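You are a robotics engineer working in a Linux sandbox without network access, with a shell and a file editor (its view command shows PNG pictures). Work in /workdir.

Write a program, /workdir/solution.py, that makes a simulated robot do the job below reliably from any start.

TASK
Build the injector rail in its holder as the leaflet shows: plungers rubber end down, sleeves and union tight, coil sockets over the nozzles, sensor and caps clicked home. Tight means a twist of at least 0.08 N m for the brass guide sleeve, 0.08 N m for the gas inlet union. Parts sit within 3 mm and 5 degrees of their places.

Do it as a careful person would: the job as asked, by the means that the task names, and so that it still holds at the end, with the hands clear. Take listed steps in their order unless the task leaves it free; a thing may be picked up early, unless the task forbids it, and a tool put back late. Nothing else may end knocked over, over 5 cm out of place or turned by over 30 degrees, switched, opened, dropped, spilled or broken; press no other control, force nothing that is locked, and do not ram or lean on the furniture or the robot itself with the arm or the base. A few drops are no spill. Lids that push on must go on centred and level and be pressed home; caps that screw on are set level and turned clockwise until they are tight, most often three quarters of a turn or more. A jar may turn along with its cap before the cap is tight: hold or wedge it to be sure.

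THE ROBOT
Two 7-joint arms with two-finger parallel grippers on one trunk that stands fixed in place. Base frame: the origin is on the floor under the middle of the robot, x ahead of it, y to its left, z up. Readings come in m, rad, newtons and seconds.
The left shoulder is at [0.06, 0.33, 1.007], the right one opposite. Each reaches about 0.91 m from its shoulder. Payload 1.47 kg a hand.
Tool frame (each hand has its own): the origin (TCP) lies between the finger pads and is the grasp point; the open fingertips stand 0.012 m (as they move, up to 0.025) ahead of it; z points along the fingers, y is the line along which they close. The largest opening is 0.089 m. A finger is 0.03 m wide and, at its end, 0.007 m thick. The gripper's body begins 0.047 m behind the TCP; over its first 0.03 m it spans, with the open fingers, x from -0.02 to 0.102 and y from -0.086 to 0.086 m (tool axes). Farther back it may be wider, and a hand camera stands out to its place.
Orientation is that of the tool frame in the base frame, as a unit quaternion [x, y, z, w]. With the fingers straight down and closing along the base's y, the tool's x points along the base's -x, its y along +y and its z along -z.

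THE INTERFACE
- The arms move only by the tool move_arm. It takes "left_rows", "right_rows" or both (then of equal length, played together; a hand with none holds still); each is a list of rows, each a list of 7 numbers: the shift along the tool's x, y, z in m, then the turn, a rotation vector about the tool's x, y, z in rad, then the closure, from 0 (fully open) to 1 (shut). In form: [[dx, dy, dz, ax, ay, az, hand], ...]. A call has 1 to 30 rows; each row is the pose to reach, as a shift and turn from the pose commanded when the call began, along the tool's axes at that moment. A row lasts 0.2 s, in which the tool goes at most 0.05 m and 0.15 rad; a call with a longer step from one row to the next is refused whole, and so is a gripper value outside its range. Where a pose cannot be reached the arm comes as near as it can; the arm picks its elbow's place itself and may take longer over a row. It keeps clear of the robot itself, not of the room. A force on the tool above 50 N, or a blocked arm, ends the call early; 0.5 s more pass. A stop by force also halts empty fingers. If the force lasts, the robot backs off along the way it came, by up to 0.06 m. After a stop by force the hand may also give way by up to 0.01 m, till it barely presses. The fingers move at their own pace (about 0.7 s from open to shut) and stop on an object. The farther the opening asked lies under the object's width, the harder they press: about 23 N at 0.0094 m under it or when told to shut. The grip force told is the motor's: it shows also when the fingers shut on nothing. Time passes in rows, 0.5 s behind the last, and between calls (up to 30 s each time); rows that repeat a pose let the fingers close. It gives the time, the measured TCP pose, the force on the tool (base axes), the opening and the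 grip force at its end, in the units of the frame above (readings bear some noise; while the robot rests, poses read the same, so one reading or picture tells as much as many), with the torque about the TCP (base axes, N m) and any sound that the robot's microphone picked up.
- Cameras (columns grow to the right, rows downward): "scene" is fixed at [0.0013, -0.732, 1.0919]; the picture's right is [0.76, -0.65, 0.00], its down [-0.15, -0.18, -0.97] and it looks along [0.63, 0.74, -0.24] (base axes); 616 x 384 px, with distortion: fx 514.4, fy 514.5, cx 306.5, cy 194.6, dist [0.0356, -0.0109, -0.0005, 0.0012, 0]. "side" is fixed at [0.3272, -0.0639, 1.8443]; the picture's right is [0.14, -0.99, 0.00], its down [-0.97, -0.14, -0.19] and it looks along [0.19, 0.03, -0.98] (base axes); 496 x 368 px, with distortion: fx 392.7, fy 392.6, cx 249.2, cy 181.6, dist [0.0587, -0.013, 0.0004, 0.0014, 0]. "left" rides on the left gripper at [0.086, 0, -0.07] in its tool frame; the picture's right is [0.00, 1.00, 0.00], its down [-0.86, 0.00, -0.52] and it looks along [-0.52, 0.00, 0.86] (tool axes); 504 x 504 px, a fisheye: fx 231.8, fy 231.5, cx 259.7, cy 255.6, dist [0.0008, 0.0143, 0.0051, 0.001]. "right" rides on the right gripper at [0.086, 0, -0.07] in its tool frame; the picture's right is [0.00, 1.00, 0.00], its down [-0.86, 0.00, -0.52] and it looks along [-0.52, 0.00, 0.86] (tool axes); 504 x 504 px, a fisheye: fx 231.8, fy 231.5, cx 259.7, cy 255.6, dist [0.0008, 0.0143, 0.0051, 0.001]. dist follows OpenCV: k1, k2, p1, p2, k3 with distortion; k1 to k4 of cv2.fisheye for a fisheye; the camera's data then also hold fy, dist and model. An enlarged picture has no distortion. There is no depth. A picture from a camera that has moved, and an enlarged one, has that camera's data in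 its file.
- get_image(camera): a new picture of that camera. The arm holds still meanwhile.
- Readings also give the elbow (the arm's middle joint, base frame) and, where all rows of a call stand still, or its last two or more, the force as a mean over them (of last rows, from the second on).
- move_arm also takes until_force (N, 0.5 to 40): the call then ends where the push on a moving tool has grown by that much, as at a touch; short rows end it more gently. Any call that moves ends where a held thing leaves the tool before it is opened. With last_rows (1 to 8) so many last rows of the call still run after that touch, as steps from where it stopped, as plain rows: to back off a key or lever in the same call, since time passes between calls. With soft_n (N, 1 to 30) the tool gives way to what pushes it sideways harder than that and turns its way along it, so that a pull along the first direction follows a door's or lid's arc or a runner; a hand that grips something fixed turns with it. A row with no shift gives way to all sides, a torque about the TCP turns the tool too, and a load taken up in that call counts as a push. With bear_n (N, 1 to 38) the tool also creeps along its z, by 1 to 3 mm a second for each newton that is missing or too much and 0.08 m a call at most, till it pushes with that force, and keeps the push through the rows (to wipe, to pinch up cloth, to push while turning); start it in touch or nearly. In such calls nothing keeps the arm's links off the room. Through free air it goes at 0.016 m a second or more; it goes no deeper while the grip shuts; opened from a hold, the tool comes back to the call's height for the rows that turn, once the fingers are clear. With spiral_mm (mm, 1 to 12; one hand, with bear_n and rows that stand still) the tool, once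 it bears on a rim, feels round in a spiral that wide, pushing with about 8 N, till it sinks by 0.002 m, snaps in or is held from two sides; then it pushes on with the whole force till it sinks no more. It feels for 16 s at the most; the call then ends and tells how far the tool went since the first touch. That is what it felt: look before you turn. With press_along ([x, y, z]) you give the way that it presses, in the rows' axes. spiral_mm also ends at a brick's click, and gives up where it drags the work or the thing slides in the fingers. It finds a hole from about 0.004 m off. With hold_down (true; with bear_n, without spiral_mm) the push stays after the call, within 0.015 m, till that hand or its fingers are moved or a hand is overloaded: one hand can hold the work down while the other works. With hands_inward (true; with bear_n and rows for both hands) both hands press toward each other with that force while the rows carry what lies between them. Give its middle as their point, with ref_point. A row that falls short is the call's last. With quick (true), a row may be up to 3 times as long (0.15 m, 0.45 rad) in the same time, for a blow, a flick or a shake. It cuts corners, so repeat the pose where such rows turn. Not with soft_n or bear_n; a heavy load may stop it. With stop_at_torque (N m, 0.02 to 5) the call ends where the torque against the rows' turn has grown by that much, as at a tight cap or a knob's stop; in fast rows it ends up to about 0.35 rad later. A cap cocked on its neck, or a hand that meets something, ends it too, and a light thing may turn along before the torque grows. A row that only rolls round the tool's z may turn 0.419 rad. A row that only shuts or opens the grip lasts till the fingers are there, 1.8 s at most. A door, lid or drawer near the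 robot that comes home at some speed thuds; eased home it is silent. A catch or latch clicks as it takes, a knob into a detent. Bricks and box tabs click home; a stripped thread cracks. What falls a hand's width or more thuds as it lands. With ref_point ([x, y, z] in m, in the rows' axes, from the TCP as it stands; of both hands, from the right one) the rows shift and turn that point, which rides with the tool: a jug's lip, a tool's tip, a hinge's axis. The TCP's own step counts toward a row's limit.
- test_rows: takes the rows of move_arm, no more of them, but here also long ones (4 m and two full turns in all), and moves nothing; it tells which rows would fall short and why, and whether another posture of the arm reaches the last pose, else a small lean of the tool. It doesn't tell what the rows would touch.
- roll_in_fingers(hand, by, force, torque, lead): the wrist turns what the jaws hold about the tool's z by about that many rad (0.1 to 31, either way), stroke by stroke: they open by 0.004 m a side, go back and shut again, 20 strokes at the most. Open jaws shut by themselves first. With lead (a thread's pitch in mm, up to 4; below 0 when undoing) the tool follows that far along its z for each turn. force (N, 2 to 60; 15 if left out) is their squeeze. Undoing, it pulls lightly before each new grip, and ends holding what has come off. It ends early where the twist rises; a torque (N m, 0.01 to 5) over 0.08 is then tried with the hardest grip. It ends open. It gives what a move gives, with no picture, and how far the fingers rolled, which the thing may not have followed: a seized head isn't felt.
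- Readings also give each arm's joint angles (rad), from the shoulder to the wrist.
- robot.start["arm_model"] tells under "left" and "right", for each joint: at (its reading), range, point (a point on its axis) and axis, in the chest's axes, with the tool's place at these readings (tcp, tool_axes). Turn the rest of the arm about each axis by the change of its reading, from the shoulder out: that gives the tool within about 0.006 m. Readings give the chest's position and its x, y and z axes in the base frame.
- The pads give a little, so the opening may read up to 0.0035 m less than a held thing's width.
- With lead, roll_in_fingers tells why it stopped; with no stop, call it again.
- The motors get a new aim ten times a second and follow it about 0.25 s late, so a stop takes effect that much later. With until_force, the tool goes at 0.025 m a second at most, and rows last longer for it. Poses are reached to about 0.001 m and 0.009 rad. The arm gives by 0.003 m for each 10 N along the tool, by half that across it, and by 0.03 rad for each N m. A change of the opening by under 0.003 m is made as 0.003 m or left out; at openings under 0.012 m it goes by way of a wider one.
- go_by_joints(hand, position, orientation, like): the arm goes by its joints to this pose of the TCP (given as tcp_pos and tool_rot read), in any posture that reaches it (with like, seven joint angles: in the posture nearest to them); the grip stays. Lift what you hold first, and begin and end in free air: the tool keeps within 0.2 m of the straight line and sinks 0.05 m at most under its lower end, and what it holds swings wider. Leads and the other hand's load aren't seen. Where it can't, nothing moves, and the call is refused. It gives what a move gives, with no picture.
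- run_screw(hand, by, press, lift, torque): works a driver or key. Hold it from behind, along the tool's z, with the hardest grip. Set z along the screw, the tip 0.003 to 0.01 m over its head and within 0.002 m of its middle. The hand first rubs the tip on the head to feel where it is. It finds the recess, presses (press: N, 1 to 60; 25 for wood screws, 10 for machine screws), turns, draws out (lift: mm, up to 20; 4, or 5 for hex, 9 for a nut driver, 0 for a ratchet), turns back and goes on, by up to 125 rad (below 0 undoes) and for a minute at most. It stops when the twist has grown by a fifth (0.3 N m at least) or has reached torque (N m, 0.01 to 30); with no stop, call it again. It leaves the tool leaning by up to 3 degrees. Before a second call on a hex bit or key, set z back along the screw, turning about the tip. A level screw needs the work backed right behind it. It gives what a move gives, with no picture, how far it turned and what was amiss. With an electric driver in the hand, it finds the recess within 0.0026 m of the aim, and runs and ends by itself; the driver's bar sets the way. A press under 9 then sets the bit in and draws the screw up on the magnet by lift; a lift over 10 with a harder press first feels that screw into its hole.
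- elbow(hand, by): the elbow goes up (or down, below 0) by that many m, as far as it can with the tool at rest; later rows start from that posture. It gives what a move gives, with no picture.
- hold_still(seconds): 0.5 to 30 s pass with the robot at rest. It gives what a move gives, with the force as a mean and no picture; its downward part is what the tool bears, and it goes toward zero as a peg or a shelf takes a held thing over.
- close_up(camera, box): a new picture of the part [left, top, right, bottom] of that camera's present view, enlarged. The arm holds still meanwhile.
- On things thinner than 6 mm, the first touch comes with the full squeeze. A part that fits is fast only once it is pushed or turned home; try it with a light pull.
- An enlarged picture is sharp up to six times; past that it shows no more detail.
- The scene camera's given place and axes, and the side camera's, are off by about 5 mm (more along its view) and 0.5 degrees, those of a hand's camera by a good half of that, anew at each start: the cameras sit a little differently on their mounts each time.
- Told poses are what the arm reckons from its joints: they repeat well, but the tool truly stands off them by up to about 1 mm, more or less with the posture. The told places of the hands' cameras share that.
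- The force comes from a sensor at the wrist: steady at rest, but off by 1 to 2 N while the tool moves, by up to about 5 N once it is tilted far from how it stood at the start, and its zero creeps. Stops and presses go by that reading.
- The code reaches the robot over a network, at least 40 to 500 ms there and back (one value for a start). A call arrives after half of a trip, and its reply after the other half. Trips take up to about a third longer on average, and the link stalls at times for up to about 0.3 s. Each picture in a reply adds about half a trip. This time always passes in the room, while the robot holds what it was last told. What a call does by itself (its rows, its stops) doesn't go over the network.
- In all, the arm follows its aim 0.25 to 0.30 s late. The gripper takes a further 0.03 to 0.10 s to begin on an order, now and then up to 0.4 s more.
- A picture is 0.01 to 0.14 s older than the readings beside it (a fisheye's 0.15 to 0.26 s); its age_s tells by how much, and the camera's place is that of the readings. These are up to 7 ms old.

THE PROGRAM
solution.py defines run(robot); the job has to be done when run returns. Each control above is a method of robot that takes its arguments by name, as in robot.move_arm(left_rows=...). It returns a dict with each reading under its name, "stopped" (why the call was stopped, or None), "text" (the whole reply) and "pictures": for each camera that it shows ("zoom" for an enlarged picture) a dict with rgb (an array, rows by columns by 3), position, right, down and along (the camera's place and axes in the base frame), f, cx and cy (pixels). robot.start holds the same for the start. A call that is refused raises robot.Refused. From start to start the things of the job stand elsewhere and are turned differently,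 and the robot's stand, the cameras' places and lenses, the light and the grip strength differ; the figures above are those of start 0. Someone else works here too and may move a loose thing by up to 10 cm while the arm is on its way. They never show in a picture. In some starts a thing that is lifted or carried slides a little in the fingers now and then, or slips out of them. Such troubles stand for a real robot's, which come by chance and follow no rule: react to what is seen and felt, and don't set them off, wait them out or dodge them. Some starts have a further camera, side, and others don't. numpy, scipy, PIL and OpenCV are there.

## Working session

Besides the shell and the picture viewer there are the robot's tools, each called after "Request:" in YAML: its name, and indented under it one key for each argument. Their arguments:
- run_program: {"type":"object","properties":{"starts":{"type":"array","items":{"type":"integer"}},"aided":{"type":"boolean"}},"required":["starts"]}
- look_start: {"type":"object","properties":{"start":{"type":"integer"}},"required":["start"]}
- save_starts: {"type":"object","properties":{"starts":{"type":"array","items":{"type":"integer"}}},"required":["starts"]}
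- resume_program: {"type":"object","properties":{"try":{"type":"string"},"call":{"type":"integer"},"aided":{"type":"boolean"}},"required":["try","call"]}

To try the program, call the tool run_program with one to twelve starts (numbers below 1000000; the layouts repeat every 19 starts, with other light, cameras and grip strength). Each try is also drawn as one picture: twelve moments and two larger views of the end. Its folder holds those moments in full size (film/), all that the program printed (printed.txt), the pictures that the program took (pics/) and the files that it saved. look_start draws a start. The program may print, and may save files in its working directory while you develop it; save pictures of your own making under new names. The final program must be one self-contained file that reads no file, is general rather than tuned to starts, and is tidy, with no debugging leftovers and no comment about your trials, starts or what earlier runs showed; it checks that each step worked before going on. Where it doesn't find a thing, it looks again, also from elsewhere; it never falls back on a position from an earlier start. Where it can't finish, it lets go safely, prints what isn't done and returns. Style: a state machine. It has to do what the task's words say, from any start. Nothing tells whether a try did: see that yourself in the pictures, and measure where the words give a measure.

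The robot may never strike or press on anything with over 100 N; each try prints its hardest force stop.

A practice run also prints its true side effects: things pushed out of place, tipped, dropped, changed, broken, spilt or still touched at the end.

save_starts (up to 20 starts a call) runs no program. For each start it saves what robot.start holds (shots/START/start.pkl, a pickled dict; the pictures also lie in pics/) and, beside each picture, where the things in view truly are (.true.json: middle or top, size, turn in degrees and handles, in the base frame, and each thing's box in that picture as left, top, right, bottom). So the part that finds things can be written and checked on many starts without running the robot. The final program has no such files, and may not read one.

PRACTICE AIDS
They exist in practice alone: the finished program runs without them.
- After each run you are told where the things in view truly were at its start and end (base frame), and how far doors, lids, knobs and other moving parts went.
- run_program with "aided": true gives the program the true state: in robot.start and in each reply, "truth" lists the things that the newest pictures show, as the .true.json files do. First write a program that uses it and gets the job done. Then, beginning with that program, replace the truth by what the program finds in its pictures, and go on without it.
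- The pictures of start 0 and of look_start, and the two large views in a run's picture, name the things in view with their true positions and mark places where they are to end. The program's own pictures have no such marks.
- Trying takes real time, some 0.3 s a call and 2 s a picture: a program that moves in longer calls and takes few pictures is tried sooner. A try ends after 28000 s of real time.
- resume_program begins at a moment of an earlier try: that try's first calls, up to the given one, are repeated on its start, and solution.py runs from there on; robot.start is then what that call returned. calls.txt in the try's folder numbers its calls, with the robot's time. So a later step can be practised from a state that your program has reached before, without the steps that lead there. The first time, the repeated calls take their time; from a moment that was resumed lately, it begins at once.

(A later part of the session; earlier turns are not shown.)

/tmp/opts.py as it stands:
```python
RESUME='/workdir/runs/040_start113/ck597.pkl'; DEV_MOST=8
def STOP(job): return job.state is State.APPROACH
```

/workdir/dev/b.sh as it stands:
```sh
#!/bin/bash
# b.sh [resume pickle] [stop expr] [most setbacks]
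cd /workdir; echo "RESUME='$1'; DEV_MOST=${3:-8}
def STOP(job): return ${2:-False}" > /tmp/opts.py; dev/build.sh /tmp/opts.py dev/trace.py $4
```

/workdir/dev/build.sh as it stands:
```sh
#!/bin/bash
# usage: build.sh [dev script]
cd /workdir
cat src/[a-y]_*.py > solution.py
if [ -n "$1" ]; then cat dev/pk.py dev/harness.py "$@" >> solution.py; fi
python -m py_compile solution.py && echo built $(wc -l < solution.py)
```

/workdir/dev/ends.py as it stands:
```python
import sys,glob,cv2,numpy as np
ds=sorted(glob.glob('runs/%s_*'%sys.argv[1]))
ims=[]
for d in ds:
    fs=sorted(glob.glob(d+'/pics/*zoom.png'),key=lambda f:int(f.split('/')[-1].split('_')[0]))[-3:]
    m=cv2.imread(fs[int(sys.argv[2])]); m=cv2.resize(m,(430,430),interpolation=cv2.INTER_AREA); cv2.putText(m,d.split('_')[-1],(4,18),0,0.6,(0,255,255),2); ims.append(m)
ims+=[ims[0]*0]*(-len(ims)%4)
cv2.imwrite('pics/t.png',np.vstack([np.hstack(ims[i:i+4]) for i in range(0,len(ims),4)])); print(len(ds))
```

View /workdir/pics/t.png

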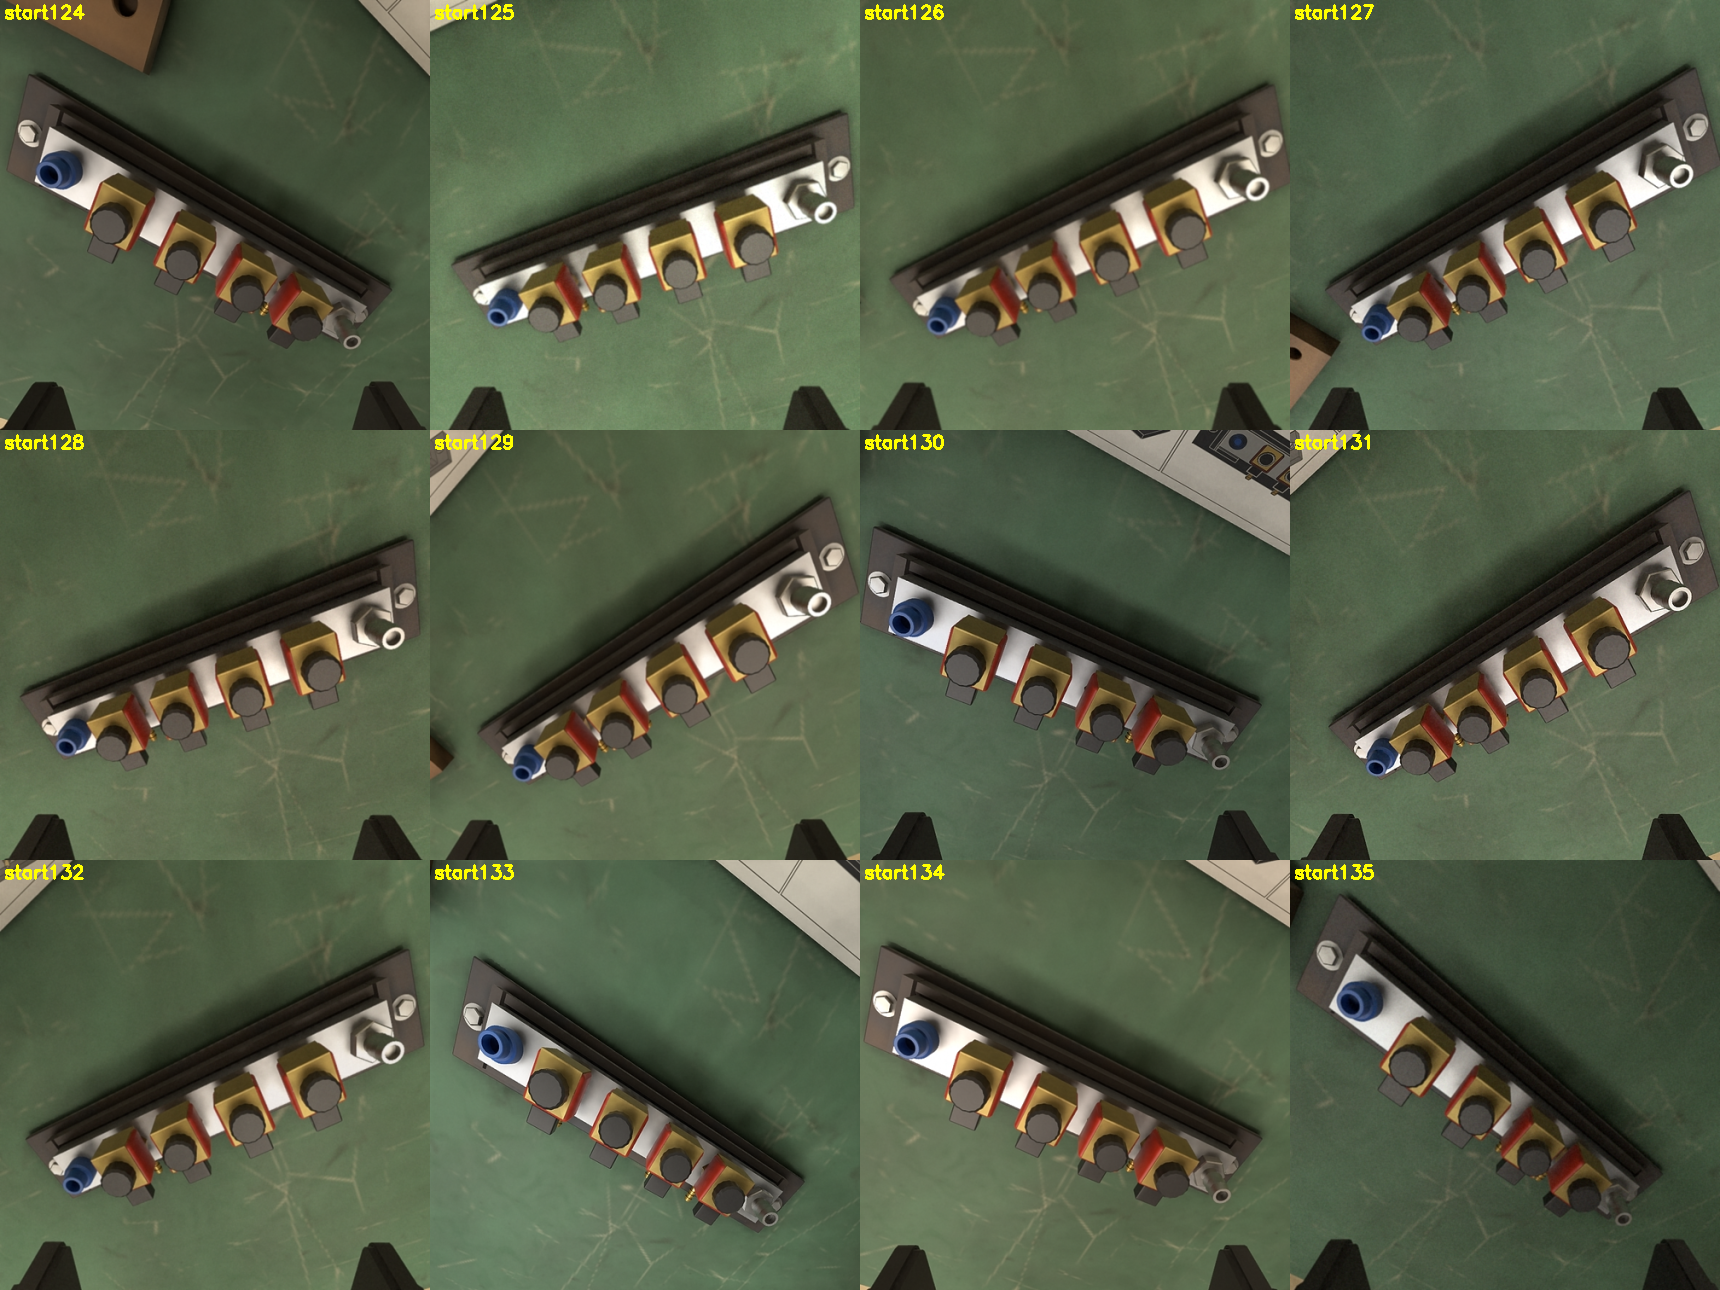

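Request:
run_program:
  starts: [136,137,138,139,140,141,142]

```text
start 136: the program ran to its end; ended at 2277 s after 905 calls; force stops 0; side effects: none; picture: runs/045_start136/film.png
truly, at the start (base frame, m): injector rail middle [0.531, -0.019, 0.755], turned -6.0 degrees; injector plunger middle [0.686, 0.381, 0.758], turned -136.0 degrees; injector coil middle [0.591, 0.401, 0.755], turned 94.0 degrees; injector plunger middle [0.774, 0.269, 0.768], turned -85.0 degrees; injector coil middle [0.633, 0.265, 0.755], turned -46.0 degrees; injector plunger middle [0.581, 0.321, 0.758], turned -168.0 degrees; injector coil middle [0.882, -0.166, 0.755], turned 115.0 degrees; injector plunger middle [0.78, 0.197, 0.768], turned -85.0 degrees; injector coil middle [0.488, -0.26, 0.755], turned 90.0 degrees; brass guide sleeve middle [0.77, -0.024, 0.75], turned 56.0 degrees; coil retaining cap middle [0.491, 0.249, 0.746], turned 76.0 degrees; brass guide sleeve middle [0.843, -0.271, 0.75], turned 83.0 degrees; coil retaining cap middle [0.615, 0.096, 0.746], turned 161.0 degrees; brass guide sleeve middle [0.499, -0.115, 0.75], turned 168.0 degrees; coil retaining cap middle [0.731, -0.379, 0.746], turned -60.0 degrees; brass guide sleeve middle [0.792, -0.18, 0.75], turned -68.0 degrees
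truly, at the end (base frame, m): injector rail middle [0.676, 0.05, 0.763], turned -90.0 degrees; injector plunger middle [0.685, 0.071, 0.78], turned -134.0 degrees; injector coil middle [0.679, 0.113, 0.802], turned -90.0 degrees; injector plunger middle [0.685, -0.013, 0.78], turned -91.0 degrees; injector coil middle [0.68, 0.071, 0.802], turned -90.0 degrees; injector plunger middle [0.686, 0.113, 0.78], turned -166.0 degrees; injector coil middle [0.679, 0.029, 0.802], turned -91.0 degrees; injector plunger middle [0.685, 0.029, 0.78], turned -33.0 degrees; injector coil middle [0.68, -0.013, 0.802], turned -90.0 degrees; brass guide sleeve middle [0.685, -0.013, 0.799], turned -61.0 degrees; coil retaining cap middle [0.685, 0.071, 0.824], turned 75.0 degrees; brass guide sleeve middle [0.685, 0.029, 0.799], turned -121.0 degrees; coil retaining cap middle [0.685, 0.113, 0.824], turned 162.0 degrees; brass guide sleeve middle [0.685, 0.113, 0.799], turned 45.0 degrees; coil retaining cap middle [0.685, 0.029, 0.824], turned -60.0 degrees; brass guide sleeve middle [0.685, 0.071, 0.799], turned 62.0 degrees
grasp: a sleeve slipped out of the fingers
align: a coil slipped out of the fingers
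inspect: the coil B has shifted
inspect: the coil D has shifted
The injector rail is built.

start 137: the program ran to its end; ended at 1507 s after 720 calls; force stops 0; side effects: none; picture: runs/045_start137/film.png
truly, at the start (base frame, m): injector rail middle [0.478, -0.075, 0.755], turned -46.0 degrees; injector plunger middle [0.597, 0.237, 0.768], turned -71.0 degrees; injector coil middle [0.726, 0.317, 0.755], turned -56.0 degrees; injector plunger middle [0.609, 0.203, 0.768], turned -71.0 degrees; injector coil middle [0.631, 0.014, 0.755], turned 73.0 degrees; injector plunger middle [0.621, 0.169, 0.768], turned -71.0 degrees; injector coil middle [0.767, -0.346, 0.755], turned 152.0 degrees; injector plunger middle [0.704, 0.09, 0.766], turned 13.0 degrees; injector coil middle [0.604, -0.375, 0.755], turned -88.0 degrees; brass guide sleeve middle [0.686, -0.28, 0.75], turned -145.0 degrees; coil retaining cap middle [0.669, 0.363, 0.746], turned -73.0 degrees; brass guide sleeve middle [0.766, -0.414, 0.75], turned 1.0 degrees; coil retaining cap middle [0.552, 0.081, 0.746], turned -1.0 degrees; brass guide sleeve middle [0.534, -0.24, 0.75], turned -106.0 degrees; coil retaining cap middle [0.766, -0.051, 0.746], turned 153.0 degrees; brass guide sleeve middle [0.544, -0.324, 0.75], turned -84.0 degrees
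truly, at the end (base frame, m): injector rail middle [0.675, -0.05, 0.763], turned -90.0 degrees; injector plunger middle [0.685, -0.029, 0.78], turned -70.0 degrees; injector coil middle [0.679, 0.013, 0.802], turned -89.0 degrees; injector plunger middle [0.685, -0.071, 0.78], turned -70.0 degrees; injector coil middle [0.679, -0.114, 0.802], turned -89.0 degrees; injector plunger middle [0.685, -0.113, 0.78], turned -78.0 degrees; injector coil middle [0.679, -0.071, 0.802], turned -89.0 degrees; injector plunger middle [0.685, 0.012, 0.78], turned 13.0 degrees; injector coil middle [0.679, -0.029, 0.802], turned -88.0 degrees; brass guide sleeve middle [0.685, 0.013, 0.799], turned 60.0 degrees; coil retaining cap middle [0.685, -0.029, 0.824], turned -71.0 degrees; brass guide sleeve middle [0.685, -0.029, 0.799], turned 120.0 degrees; coil retaining cap middle [0.685, 0.013, 0.824], turned -1.0 degrees; brass guide sleeve middle [0.685, -0.113, 0.799], turned 105.0 degrees; coil retaining cap middle [0.685, -0.071, 0.824], turned 96.0 degrees; brass guide sleeve middle [0.685, -0.071, 0.799], turned 90.0 degrees
approach: a union is not where it was
The injector rail is built.

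start 138: the program ran to its end; ended at 1330 s after 631 calls; force stops 0; side effects: none; picture: runs/045_start138/film.png
truly, at the start (base frame, m): injector rail middle [0.478, 0.039, 0.755], turned -150.0 degrees; injector plunger middle [0.834, 0.419, 0.758], turned 150.0 degrees; injector coil middle [0.529, 0.322, 0.755], turned -126.0 degrees; injector plunger middle [0.719, 0.346, 0.768], turned -76.0 degrees; injector coil middle [0.526, 0.255, 0.755], turned -51.0 degrees; injector plunger middle [0.728, 0.311, 0.768], turned -76.0 degrees; injector coil middle [0.492, -0.35, 0.755], turned -96.0 degrees; injector plunger middle [0.737, 0.276, 0.768], turned -76.0 degrees; injector coil middle [0.617, -0.331, 0.755], turned -128.0 degrees; brass guide sleeve middle [0.516, -0.13, 0.75], turned 45.0 degrees; coil retaining cap middle [0.625, 0.371, 0.746], turned 77.0 degrees; brass guide sleeve middle [0.726, 0.07, 0.75], turned -52.0 degrees; coil retaining cap middle [0.568, 0.151, 0.746], turned -17.0 degrees; brass guide sleeve middle [0.68, -0.204, 0.75], turned 94.0 degrees; coil retaining cap middle [0.789, -0.191, 0.746], turned -113.0 degrees; brass guide sleeve middle [0.411, -0.128, 0.75], turned 91.0 degrees
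truly, at the end (base frame, m): injector rail middle [0.625, 0.1, 0.763], turned -90.0 degrees; injector plunger middle [0.635, 0.037, 0.78], turned 178.0 degrees; injector coil middle [0.629, 0.121, 0.802], turned -91.0 degrees; injector plunger middle [0.635, 0.079, 0.78], turned -76.0 degrees; injector coil middle [0.629, 0.162, 0.802], turned -91.0 degrees; injector plunger middle [0.635, 0.121, 0.78], turned -75.0 degrees; injector coil middle [0.629, 0.037, 0.802], turned -89.0 degrees; injector plunger middle [0.635, 0.163, 0.78], turned -79.0 degrees; injector coil middle [0.629, 0.079, 0.802], turned -90.0 degrees; brass guide sleeve middle [0.635, 0.163, 0.799], turned -135.0 degrees; coil retaining cap middle [0.635, 0.121, 0.824], turned 77.0 degrees; brass guide sleeve middle [0.635, 0.079, 0.799], turned 82.0 degrees; coil retaining cap middle [0.635, 0.037, 0.824], turned -17.0 degrees; brass guide sleeve middle [0.635, 0.121, 0.799], turned -59.0 degrees; coil retaining cap middle [0.635, 0.079, 0.824], turned -112.0 degrees; brass guide sleeve middle [0.635, 0.037, 0.799], turned -60.0 degrees
approach: a union is not where it was
The injector rail is built.

start 139: the program ran to its end; ended at 1249 s after 605 calls; force stops 0; side effects: none; picture: runs/045_start139/film.png
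truly, at the start (base frame, m): injector rail middle [0.482, 0.237, 0.755], turned 84.0 degrees; injector plunger middle [0.626, 0.427, 0.758], turned 77.0 degrees; injector coil middle [0.523, 0.408, 0.755], turned 168.0 degrees; injector plunger middle [0.662, 0.303, 0.768], turned -87.0 degrees; injector coil middle [0.661, 0.019, 0.755], turned -109.0 degrees; injector plunger middle [0.664, 0.267, 0.768], turned -87.0 degrees; injector coil middle [0.633, -0.087, 0.755], turned 148.0 degrees; injector plunger middle [0.589, 0.175, 0.766], turned -50.0 degrees; injector coil middle [0.401, -0.025, 0.755], turned 141.0 degrees; brass guide sleeve middle [0.527, -0.297, 0.75], turned 150.0 degrees; coil retaining cap middle [0.461, 0.437, 0.746], turned 157.0 degrees; brass guide sleeve middle [0.617, -0.249, 0.75], turned 144.0 degrees; coil retaining cap middle [0.402, 0.25, 0.746], turned 46.0 degrees; brass guide sleeve middle [0.472, 0.039, 0.75], turned 170.0 degrees; coil retaining cap middle [0.575, -0.125, 0.746], turned -58.0 degrees; brass guide sleeve middle [0.385, 0.095, 0.75], turned 62.0 degrees
truly, at the end (base frame, m): injector rail middle [0.575, 0.1, 0.763], turned -90.0 degrees; injector plunger middle [0.585, 0.037, 0.78], turned 76.0 degrees; injector coil middle [0.579, 0.121, 0.802], turned -90.0 degrees; injector plunger middle [0.585, 0.079, 0.78], turned -79.0 degrees; injector coil middle [0.579, 0.037, 0.802], turned -90.0 degrees; injector plunger middle [0.585, 0.121, 0.78], turned -89.0 degrees; injector coil middle [0.579, 0.079, 0.802], turned -90.0 degrees; injector plunger middle [0.585, 0.163, 0.78], turned -45.0 degrees; injector coil middle [0.579, 0.162, 0.802], turned -89.0 degrees; brass guide sleeve middle [0.585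, 0.121, 0.799], turned -30.0 degrees; coil retaining cap middle [0.585, 0.079, 0.824], turned 158.0 degrees; brass guide sleeve middle [0.585, 0.079, 0.799], turned -23.0 degrees; coil retaining cap middle [0.585, 0.163, 0.824], turned 47.0 degrees; brass guide sleeve middle [0.585, 0.037, 0.799], turned -45.0 degrees; coil retaining cap middle [0.585, 0.121, 0.824], turned -57.0 degrees; brass guide sleeve middle [0.585, 0.163, 0.799], turned -120.0 degrees
put_down: a sensor slipped out of the fingers
grasp: a union slipped out of the fingers
The injector rail is built.

start 140: the program ran to its end; ended at 1444 s after 677 calls; force stops 0; side effects: none; picture: runs/045_start140/film.png
truly, at the start (base frame, m): injector rail middle [0.519, 0.033, 0.755], turned 69.0 degrees; injector plunger middle [0.765, 0.424, 0.758], turned 121.0 degrees; injector coil middle [0.533, 0.291, 0.755], turned 139.0 degrees; injector plunger middle [0.724, 0.278, 0.768], turned -86.0 degrees; injector coil middle [0.611, 0.229, 0.755], turned -98.0 degrees; injector plunger middle [0.726, 0.242, 0.768], turned -86.0 degrees; injector coil middle [0.671, -0.318, 0.755], turned 157.0 degrees; injector plunger middle [0.734, 0.056, 0.758], turned -45.0 degrees; injector coil middle [0.703, -0.009, 0.755], turned -84.0 degrees; brass guide sleeve middle [0.724, -0.131, 0.75], turned -129.0 degrees; coil retaining cap middle [0.663, 0.445, 0.746], turned -168.0 degrees; brass guide sleeve middle [0.503, -0.149, 0.75], turned -1.0 degrees; coil retaining cap middle [0.497, 0.231, 0.746], turned -77.0 degrees; brass guide sleeve middle [0.693, -0.397, 0.75], turned -24.0 degrees; coil retaining cap middle [0.499, -0.235, 0.746], turned 124.0 degrees; brass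 guide sleeve middle [0.521, -0.311, 0.75], turned 176.0 degrees
truly, at the end (base frame, m): injector rail middle [0.626, 0.0, 0.763], turned -90.0 degrees; injector plunger middle [0.635, -0.021, 0.78], turned 122.0 degrees; injector coil middle [0.629, -0.021, 0.802], turned -90.0 degrees; injector plunger middle [0.636, 0.021, 0.78], turned -89.0 degrees; injector coil middle [0.629, 0.063, 0.802], turned -91.0 degrees; injector plunger middle [0.635, 0.063, 0.78], turned -86.0 degrees; injector coil middle [0.629, -0.063, 0.802], turned -90.0 degrees; injector plunger middle [0.635, -0.063, 0.78], turned -10.0 degrees; injector coil middle [0.63, 0.021, 0.802], turned -90.0 degrees; brass guide sleeve middle [0.635, -0.063, 0.799], turned 75.0 degrees; coil retaining cap middle [0.635, 0.021, 0.824], turned -170.0 degrees; brass guide sleeve middle [0.635, -0.021, 0.799], turned 120.0 degrees; coil retaining cap middle [0.635, 0.063, 0.824], turned -77.0 degrees; brass guide sleeve middle [0.635, 0.021, 0.799], turned 120.0 degrees; coil retaining cap middle [0.635, -0.063, 0.824], turned 124.0 degrees; brass guide sleeve middle [0.635, 0.063, 0.799], turned 61.0 degrees
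verify: the rail is not home
verify: the rail is not home
The injector rail is built.

start 141: the program ran to its end; ended at 1419 s after 682 calls; force stops 0; side effects: none; picture: runs/045_start141/film.png
truly, at the start (base frame, m): injector rail middle [0.549, -0.178, 0.755], turned -89.0 degrees; injector plunger middle [0.693, 0.251, 0.768], turned -107.0 degrees; injector coil middle [0.48, 0.114, 0.755], turned -48.0 degrees; injector plunger middle [0.682, 0.216, 0.768], turned -107.0 degrees; injector coil middle [0.493, 0.045, 0.755], turned 91.0 degrees; injector plunger middle [0.672, 0.182, 0.768], turned -107.0 degrees; injector coil middle [0.503, -0.418, 0.755], turned 171.0 degrees; injector plunger middle [0.49, -0.054, 0.758], turned -132.0 degrees; injector coil middle [0.745, -0.023, 0.755], turned 161.0 degrees; brass guide sleeve middle [0.723, -0.188, 0.75], turned -20.0 degrees; coil retaining cap middle [0.74, 0.093, 0.746], turned 23.0 degrees; brass guide sleeve middle [0.521, -0.341, 0.75], turned -150.0 degrees; coil retaining cap middle [0.437, 0.029, 0.746], turned 148.0 degrees; brass guide sleeve middle [0.71, -0.308, 0.75], turned -42.0 degrees; coil retaining cap middle [0.478, -0.281, 0.746], turned -166.0 degrees; brass guide sleeve middle [0.391, -0.447, 0.75], turned 178.0 degrees
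truly, at the end (base frame, m): injector rail middle [0.625, -0.1, 0.763], turned -90.0 degrees; injector plunger middle [0.635, -0.121, 0.78], turned -108.0 degrees; injector coil middle [0.629, -0.121, 0.802], turned -89.0 degrees; injector plunger middle [0.635, -0.079, 0.78], turned -103.0 degrees; injector coil middle [0.629, -0.036, 0.802], turned -90.0 degrees; injector plunger middle [0.635, -0.036, 0.78], turned -112.0 degrees; injector coil middle [0.629, -0.163, 0.802], turned -89.0 degrees; injector plunger middle [0.635, -0.163, 0.78], turned -129.0 degrees; injector coil middle [0.629, -0.079, 0.802], turned -90.0 degrees; brass guide sleeve middle [0.635, -0.163, 0.799], turned 137.0 degrees; coil retaining cap middle [0.635, -0.037, 0.824], turned -7.0 degrees; brass guide sleeve middle [0.635, -0.037, 0.799], turned 62.0 degrees; coil retaining cap middle [0.635, -0.079, 0.824], turned 144.0 degrees; brass guide sleeve middle [0.635, -0.121, 0.799], turned 106.0 degrees; coil retaining cap middle [0.635, -0.121, 0.824], turned -166.0 degrees; brass guide sleeve middle [0.635, -0.079, 0.799], turned -54.0 degrees
The injector rail is built.

start 142: the program ran to its end; ended at 1438 s after 600 calls; force stops 0; side effects: none; picture: runs/045_start142/film.png
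truly, at the start (base frame, m): injector rail middle [0.482, 0.125, 0.755], turned 11.0 degrees; injector plunger middle [0.725, 0.381, 0.768], turned -92.0 degrees; injector coil middle [0.558, 0.494, 0.755], turned 94.0 degrees; injector plunger middle [0.724, 0.345, 0.768], turned -92.0 degrees; injector coil middle [0.725, 0.156, 0.755], turned 106.0 degrees; injector plunger middle [0.723, 0.309, 0.768], turned -92.0 degrees; injector coil middle [0.717, -0.084, 0.755], turned -117.0 degrees; injector plunger middle [0.647, 0.221, 0.746], turned -9.0 degrees; injector coil middle [0.696, -0.199, 0.755], turned 1.0 degrees; brass guide sleeve middle [0.586, -0.314, 0.75], turned -53.0 degrees; coil retaining cap middle [0.567, 0.366, 0.746], turned 152.0 degrees; brass guide sleeve middle [0.51, -0.178, 0.75], turned -46.0 degrees; coil retaining cap middle [0.711, 0.032, 0.746], turned -171.0 degrees; brass guide sleeve middle [0.515, -0.281, 0.75], turned 21.0 degrees; coil retaining cap middle [0.509, -0.11, 0.746], turned -109.0 degrees; brass guide sleeve middle [0.504, -0.02, 0.75], turned -142.0 degrees
truly, at the end (base frame, m): injector rail middle [0.625, 0.05, 0.763], turned -90.0 degrees; injector plunger middle [0.634, 0.029, 0.78], turned -88.0 degrees; injector coil middle [0.629, 0.113, 0.802], turned -90.0 degrees; injector plunger middle [0.635, 0.071, 0.78], turned -84.0 degrees; injector coil middle [0.628, -0.013, 0.802], turned -91.0 degrees; injector plunger middle [0.635, 0.113, 0.78], turned -86.0 degrees; injector coil middle [0.629, 0.029, 0.802], turned -88.0 degrees; injector plunger middle [0.635, -0.013, 0.78], turned 55.0 degrees; injector coil middle [0.629, 0.071, 0.802], turned -90.0 degrees; brass guide sleeve middle [0.635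, 0.071, 0.799], turned 128.0 degrees; coil retaining cap middle [0.635, 0.029, 0.824], turned 152.0 degrees; brass guide sleeve middle [0.635, -0.013, 0.799], turned 135.0 degrees; coil retaining cap middle [0.635, 0.113, 0.824], turned -170.0 degrees; brass guide sleeve middle [0.635, 0.029, 0.799], turned 135.0 degrees; coil retaining cap middle [0.635, 0.071, 0.824], turned -101.0 degrees; brass guide sleeve middle [0.635, 0.113, 0.799], turned 45.0 degrees
approach: a sleeve is not where it was
The injector rail is built.
```

```bash
cd /workdir; python dev/ends.py 045 1; cmp solution.py runs/045_start142/solution.py && echo same; cat runs/044_*/printed.txt runs/045_*/printed.txt | sort | uniq -c; echo; grep -l slipped runs/04[45]_*/printed.txt; sed -n 55,135p runs/045_start140/calls.txt | awk '{printf "%s:%s ",$1,$4}'; ls runs/045_start140/pics | grep zoom | sort -n | sed -n 1,40p | tr '\n' ' '
```

```text
7
same
     19 The injector rail is built.
      1 align: a coil slipped out of the fingers
      1 align: a plunger slipped out of the fingers
      1 approach: a coil is not where it was
      3 approach: a sleeve is not where it was
      3 approach: a union is not where it was
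      1 grasp: a plunger slipped out of the fingers
      2 grasp: a sleeve slipped out of the fingers
      1 grasp: a union slipped out of the fingers
      3 inspect: the coil B has shifted
      2 inspect: the coil D has shifted
      1 put_down: a cap slipped out of the fingers
      1 put_down: a coil did not stay as it was set down
      2 put_down: a coil slipped out of the fingers
      1 put_down: a sensor did not stay as it was set down
      1 put_down: a sensor slipped out of the fingers
      1 put_down: a sleeve slipped out of the fingers
      2 verify: the rail is not home

runs/044_start125/printed.txt
runs/044_start130/printed.txt
runs/044_start135/printed.txt
runs/045_start136/printed.txt
runs/045_start139/printed.txt
55:move_arm 56:close_up 57:move_arm 58:close_up 59:move_arm 60:close_up 61:test_rows 62:move_arm 63:test_rows 64:move_arm 65:close_up 66:move_arm 67:close_up 68:move_arm 69:move_arm 70:test_rows 71:move_arm 72:move_arm 73:close_up 74:close_up 75:close_up 76:test_rows 77:move_arm 78:close_up 79:close_up 80:move_arm 81:close_up 82:close_up 83:move_arm 84:close_up 85:move_arm 86:close_up 87:move_arm 88:move_arm 89:close_up 90:close_up 91:move_arm 92:move_arm 93:test_rows 94:move_arm 95:close_up 96:move_arm 97:close_up 98:move_arm 99:move_arm 100:test_rows 101:move_arm 102:close_up 103:move_arm 104:move_arm 105:move_arm 106:close_up 107:test_rows 108:move_arm 109:close_up 110:move_arm 111:close_up 112:move_arm 113:move_arm 114:test_rows 115:move_arm 116:close_up 117:close_up 118:close_up 119:test_rows 120:move_arm 121:close_up 122:close_up 123:move_arm 124:close_up 125:close_up 126:move_arm 127:close_up 128:move_arm 129:move_arm 130:close_up 131:close_up 132:move_arm 133:move_arm 134:test_rows 135:move_arm 010_zoom.json 010_zoom.png 013_zoom.json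 013_zoom.png 015_zoom.json 015_zoom.png 017_zoom.json 017_zoom.png 020_zoom.json 020_zoom.png 022_zoom.json 022_zoom.png 025_zoom.json 025_zoom.png 027_zoom.json 027_zoom.png 030_zoom.json 030_zoom.png 032_zoom.json 032_zoom.png 035_zoom.json 035_zoom.png 037_zoom.json 037_zoom.png 040_zoom.json 040_zoom.png 045_zoom.json 045_zoom.png 047_zoom.json 047_zoom.png 049_zoom.json 049_zoom.png 052_zoom.json 052_zoom.png 054_zoom.json 054_zoom.png 056_zoom.json 056_zoom.png 059_zoom.json 059_zoom.png 
```

View /workdir/pics/t.png

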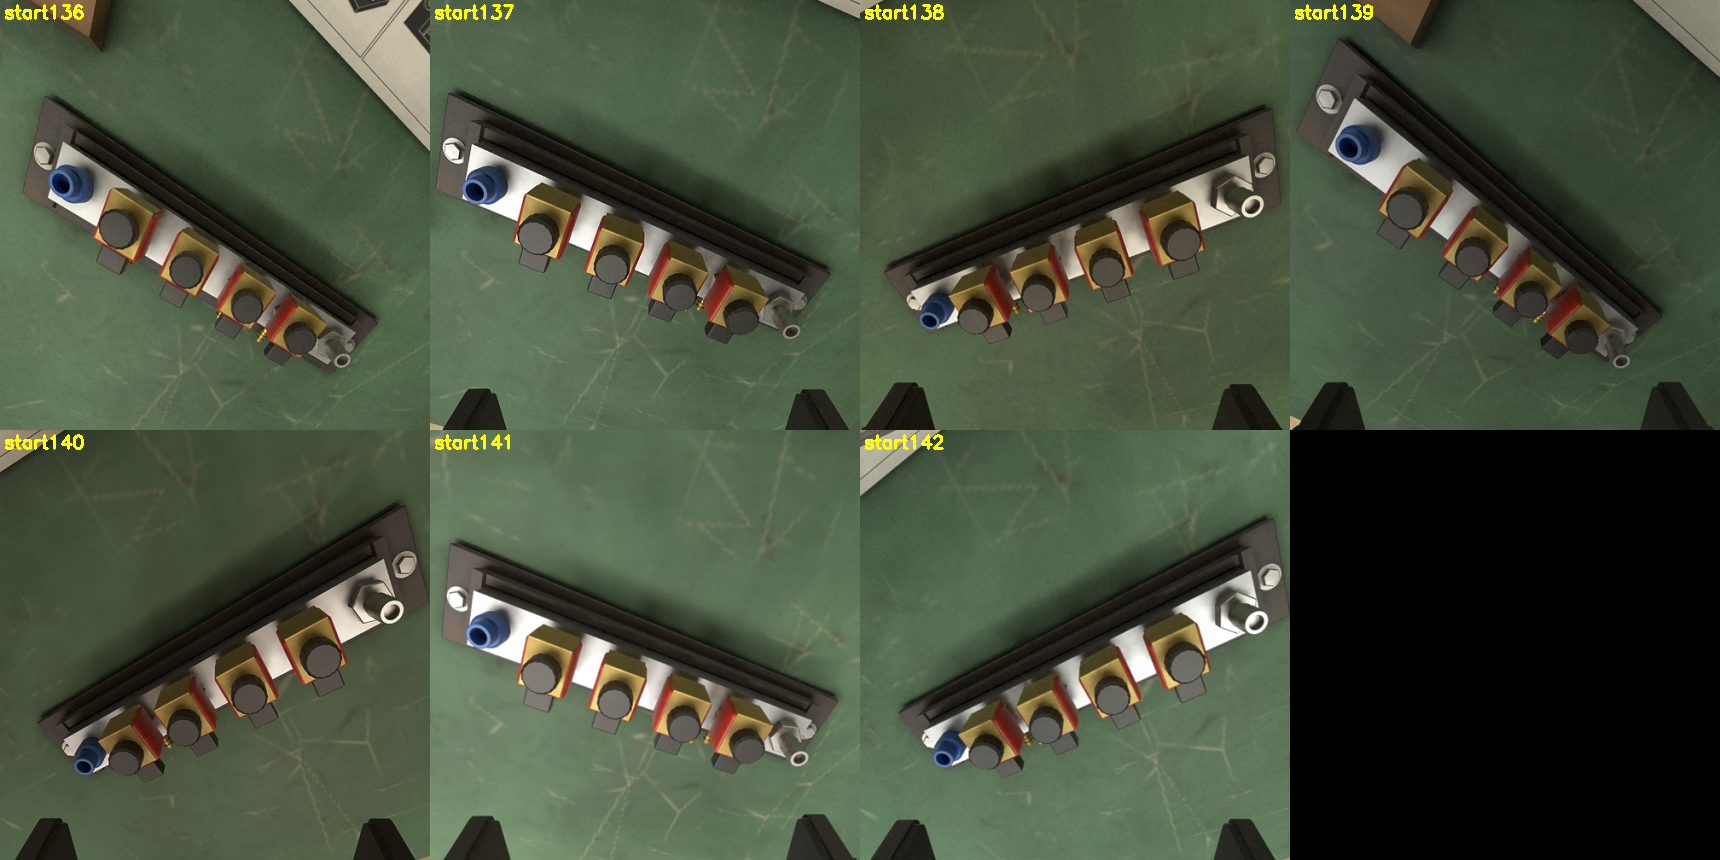

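```bash
cd /workdir; python -c "
import cv2,numpy as np
d='runs/045_start140/pics/'
ims=[cv2.resize(cv2.imread(d+'%03d_zoom.png'%n),(450,450)) for n in (73,74,75,89,90,130,131,127)]
cv2.imwrite('pics/t.png',np.vstack([np.hstack(ims[:4]),np.hstack(ims[4:])]))"; dev/b.sh "" "job.scene.seats[0].part is not None" 8
```

```text
built 2347[ WARN:0@0.011] global loadsave.cpp:275 findDecoder imread_('runs/045_start140/pics/073_zoom.png'): can't open/read file: check file path/integrity
Traceback (most recent call last):
  File "<string>", line 4, in <module>
    ims=[cv2.resize(cv2.imread(d+'%03d_zoom.png'%n),(450,450)) for n in (73,74,75,89,90,130,131,127)]
         ~~~~~~~~~~^^^^^^^^^^^^^^^^^^^^^^^^^^^^^^^^^^^^^^^^^^^
cv2.error: OpenCV(4.12.0) /io/opencv/modules/imgproc/src/resize.cpp:4208: error: (-215:Assertion failed) !ssize.empty() in function 'resize'
```

View /workdir/pics/t.png

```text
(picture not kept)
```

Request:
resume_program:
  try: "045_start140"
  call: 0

```text
refused: call: 1 to 677 in that try
```

```bash
cd /workdir; ls runs/045_start140/pics | grep zoom.png | sort -n | sed -n 20,70p | tr '\n' ' '; grep -n close_up runs/045_start140/calls.txt | awk '{print $1}' | cut -d: -f1 | sed -n 20,70p | tr '\n' ' '
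```

```text
059_zoom.png 061_zoom.png 064_zoom.png 066_zoom.png 069_zoom.png 071_zoom.png 074_zoom.png 080_zoom.png 083_zoom.png 090_zoom.png 091_zoom.png 092_zoom.png 095_zoom.png 096_zoom.png 099_zoom.png 100_zoom.png 102_zoom.png 104_zoom.png 108_zoom.png 109_zoom.png 115_zoom.png 117_zoom.png 123_zoom.png 127_zoom.png 130_zoom.png 133_zoom.png 138_zoom.png 139_zoom.png 140_zoom.png 143_zoom.png 144_zoom.png 147_zoom.png 148_zoom.png 150_zoom.png 153_zoom.png 154_zoom.png 160_zoom.png 162_zoom.png 168_zoom.png 172_zoom.png 175_zoom.png 177_zoom.png 183_zoom.png 184_zoom.png 185_zoom.png 188_zoom.png 189_zoom.png 191_zoom.png 192_zoom.png 195_zoom.png 198_zoom.png 48 50 52 54 56 58 60 65 67 73 74 75 78 79 81 82 84 86 89 90 95 97 102 106 109 111 116 117 118 121 122 124 125 127 130 131 136 138 143 147 150 152 157 158 159 162 163 165 166 168 171 
```

```bash
cd /workdir; python -c "
import cv2,numpy as np
d='runs/045_start140/pics/'
ns=(90,91,92,108,109,138,139,140,153,154,191,192)
ims=[cv2.resize(cv2.imread(d+'%03d_zoom.png'%n),(400,400)) for n in ns]
for m,n in zip(ims,ns): cv2.putText(m,str(n),(4,18),0,0.6,(0,255,255),2)
cv2.imwrite('pics/t.png',np.vstack([np.hstack(ims[:5]),np.hstack(ims[5:10])]))"
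```

```text
(no output)
```

View /workdir/pics/t.png

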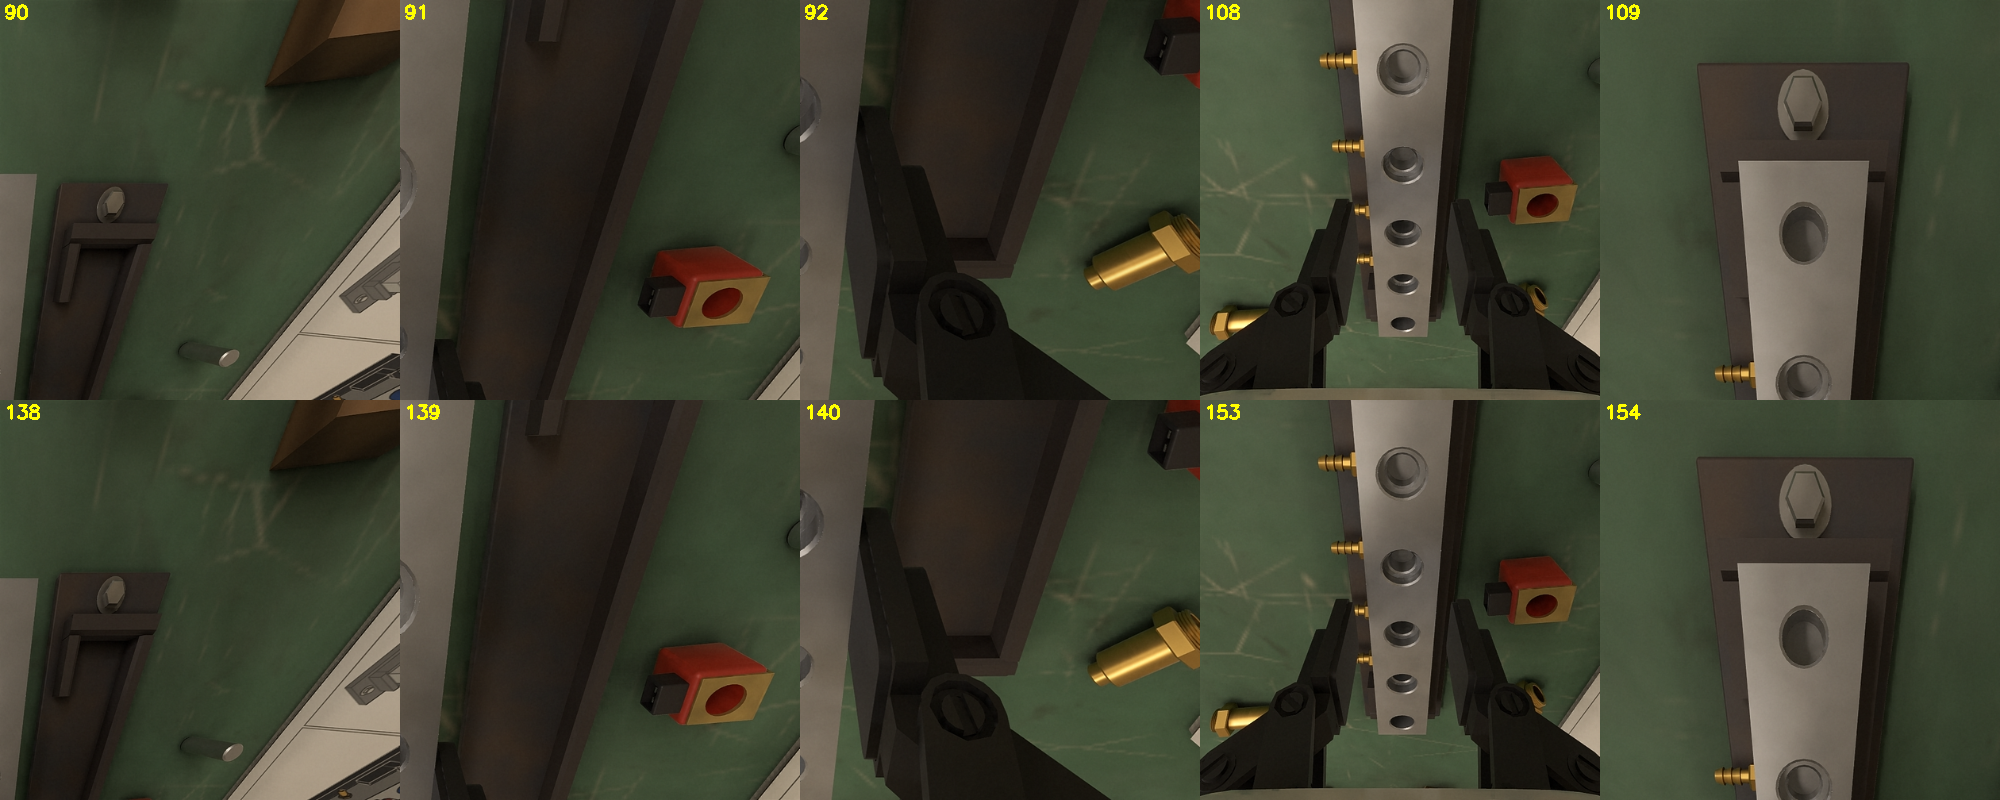

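Request:
run_program:
  starts: [140]

```text
start 140: the program ran to its end; ended at 223 s after 133 calls; force stops 0; side effects: none; picture: runs/046_start140/film.png
truly, at the start (base frame, m): injector rail middle [0.519, 0.033, 0.755], turned 69.0 degrees; injector plunger middle [0.765, 0.424, 0.758], turned 121.0 degrees; injector coil middle [0.533, 0.291, 0.755], turned 139.0 degrees; injector plunger middle [0.724, 0.278, 0.768], turned -86.0 degrees; injector coil middle [0.611, 0.229, 0.755], turned -98.0 degrees; injector plunger middle [0.726, 0.242, 0.768], turned -86.0 degrees; injector coil middle [0.671, -0.318, 0.755], turned 157.0 degrees; injector plunger middle [0.734, 0.056, 0.758], turned -45.0 degrees; injector coil middle [0.703, -0.009, 0.755], turned -84.0 degrees; brass guide sleeve middle [0.724, -0.131, 0.75], turned -129.0 degrees; coil retaining cap middle [0.663, 0.445, 0.746], turned -168.0 degrees; brass guide sleeve middle [0.503, -0.149, 0.75], turned -1.0 degrees; coil retaining cap middle [0.497, 0.231, 0.746], turned -77.0 degrees; brass guide sleeve middle [0.693, -0.397, 0.75], turned -24.0 degrees; coil retaining cap middle [0.499, -0.235, 0.746], turned 124.0 degrees; brass guide sleeve middle [0.521, -0.311, 0.75], turned 176.0 degrees
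truly, at the end (base frame, m): injector rail middle [0.626, 0.0, 0.763], turned -90.0 degrees; injector plunger middle [0.765, 0.424, 0.758], turned 121.0 degrees; injector coil middle [0.533, 0.291, 0.755], turned 139.0 degrees; injector plunger middle [0.724, 0.278, 0.768], turned -86.0 degrees; injector coil middle [0.611, 0.229, 0.755], turned -98.0 degrees; injector plunger middle [0.726, 0.242, 0.768], turned -86.0 degrees; injector coil middle [0.671, -0.318, 0.755], turned 157.0 degrees; injector plunger middle [0.734, 0.056, 0.758], turned -45.0 degrees; injector coil middle [0.703, -0.009, 0.755], turned -84.0 degrees; brass guide sleeve middle [0.724, -0.131, 0.75], turned -129.0 degrees; coil retaining cap middle [0.663, 0.445, 0.746], turned -168.0 degrees; brass guide sleeve middle [0.503, -0.149, 0.75], turned -1.0 degrees; coil retaining cap middle [0.497, 0.231, 0.746], turned -77.0 degrees; brass guide sleeve middle [0.693, -0.397, 0.75], turned -24.0 degrees; coil retaining cap middle [0.499, -0.235, 0.746], turned 124.0 degrees; brass guide sleeve middle [0.521, -0.311, 0.75], turned 176.0 degrees
verify: the rail is not home
dev stop
real 141 s, cpu 38 s
```

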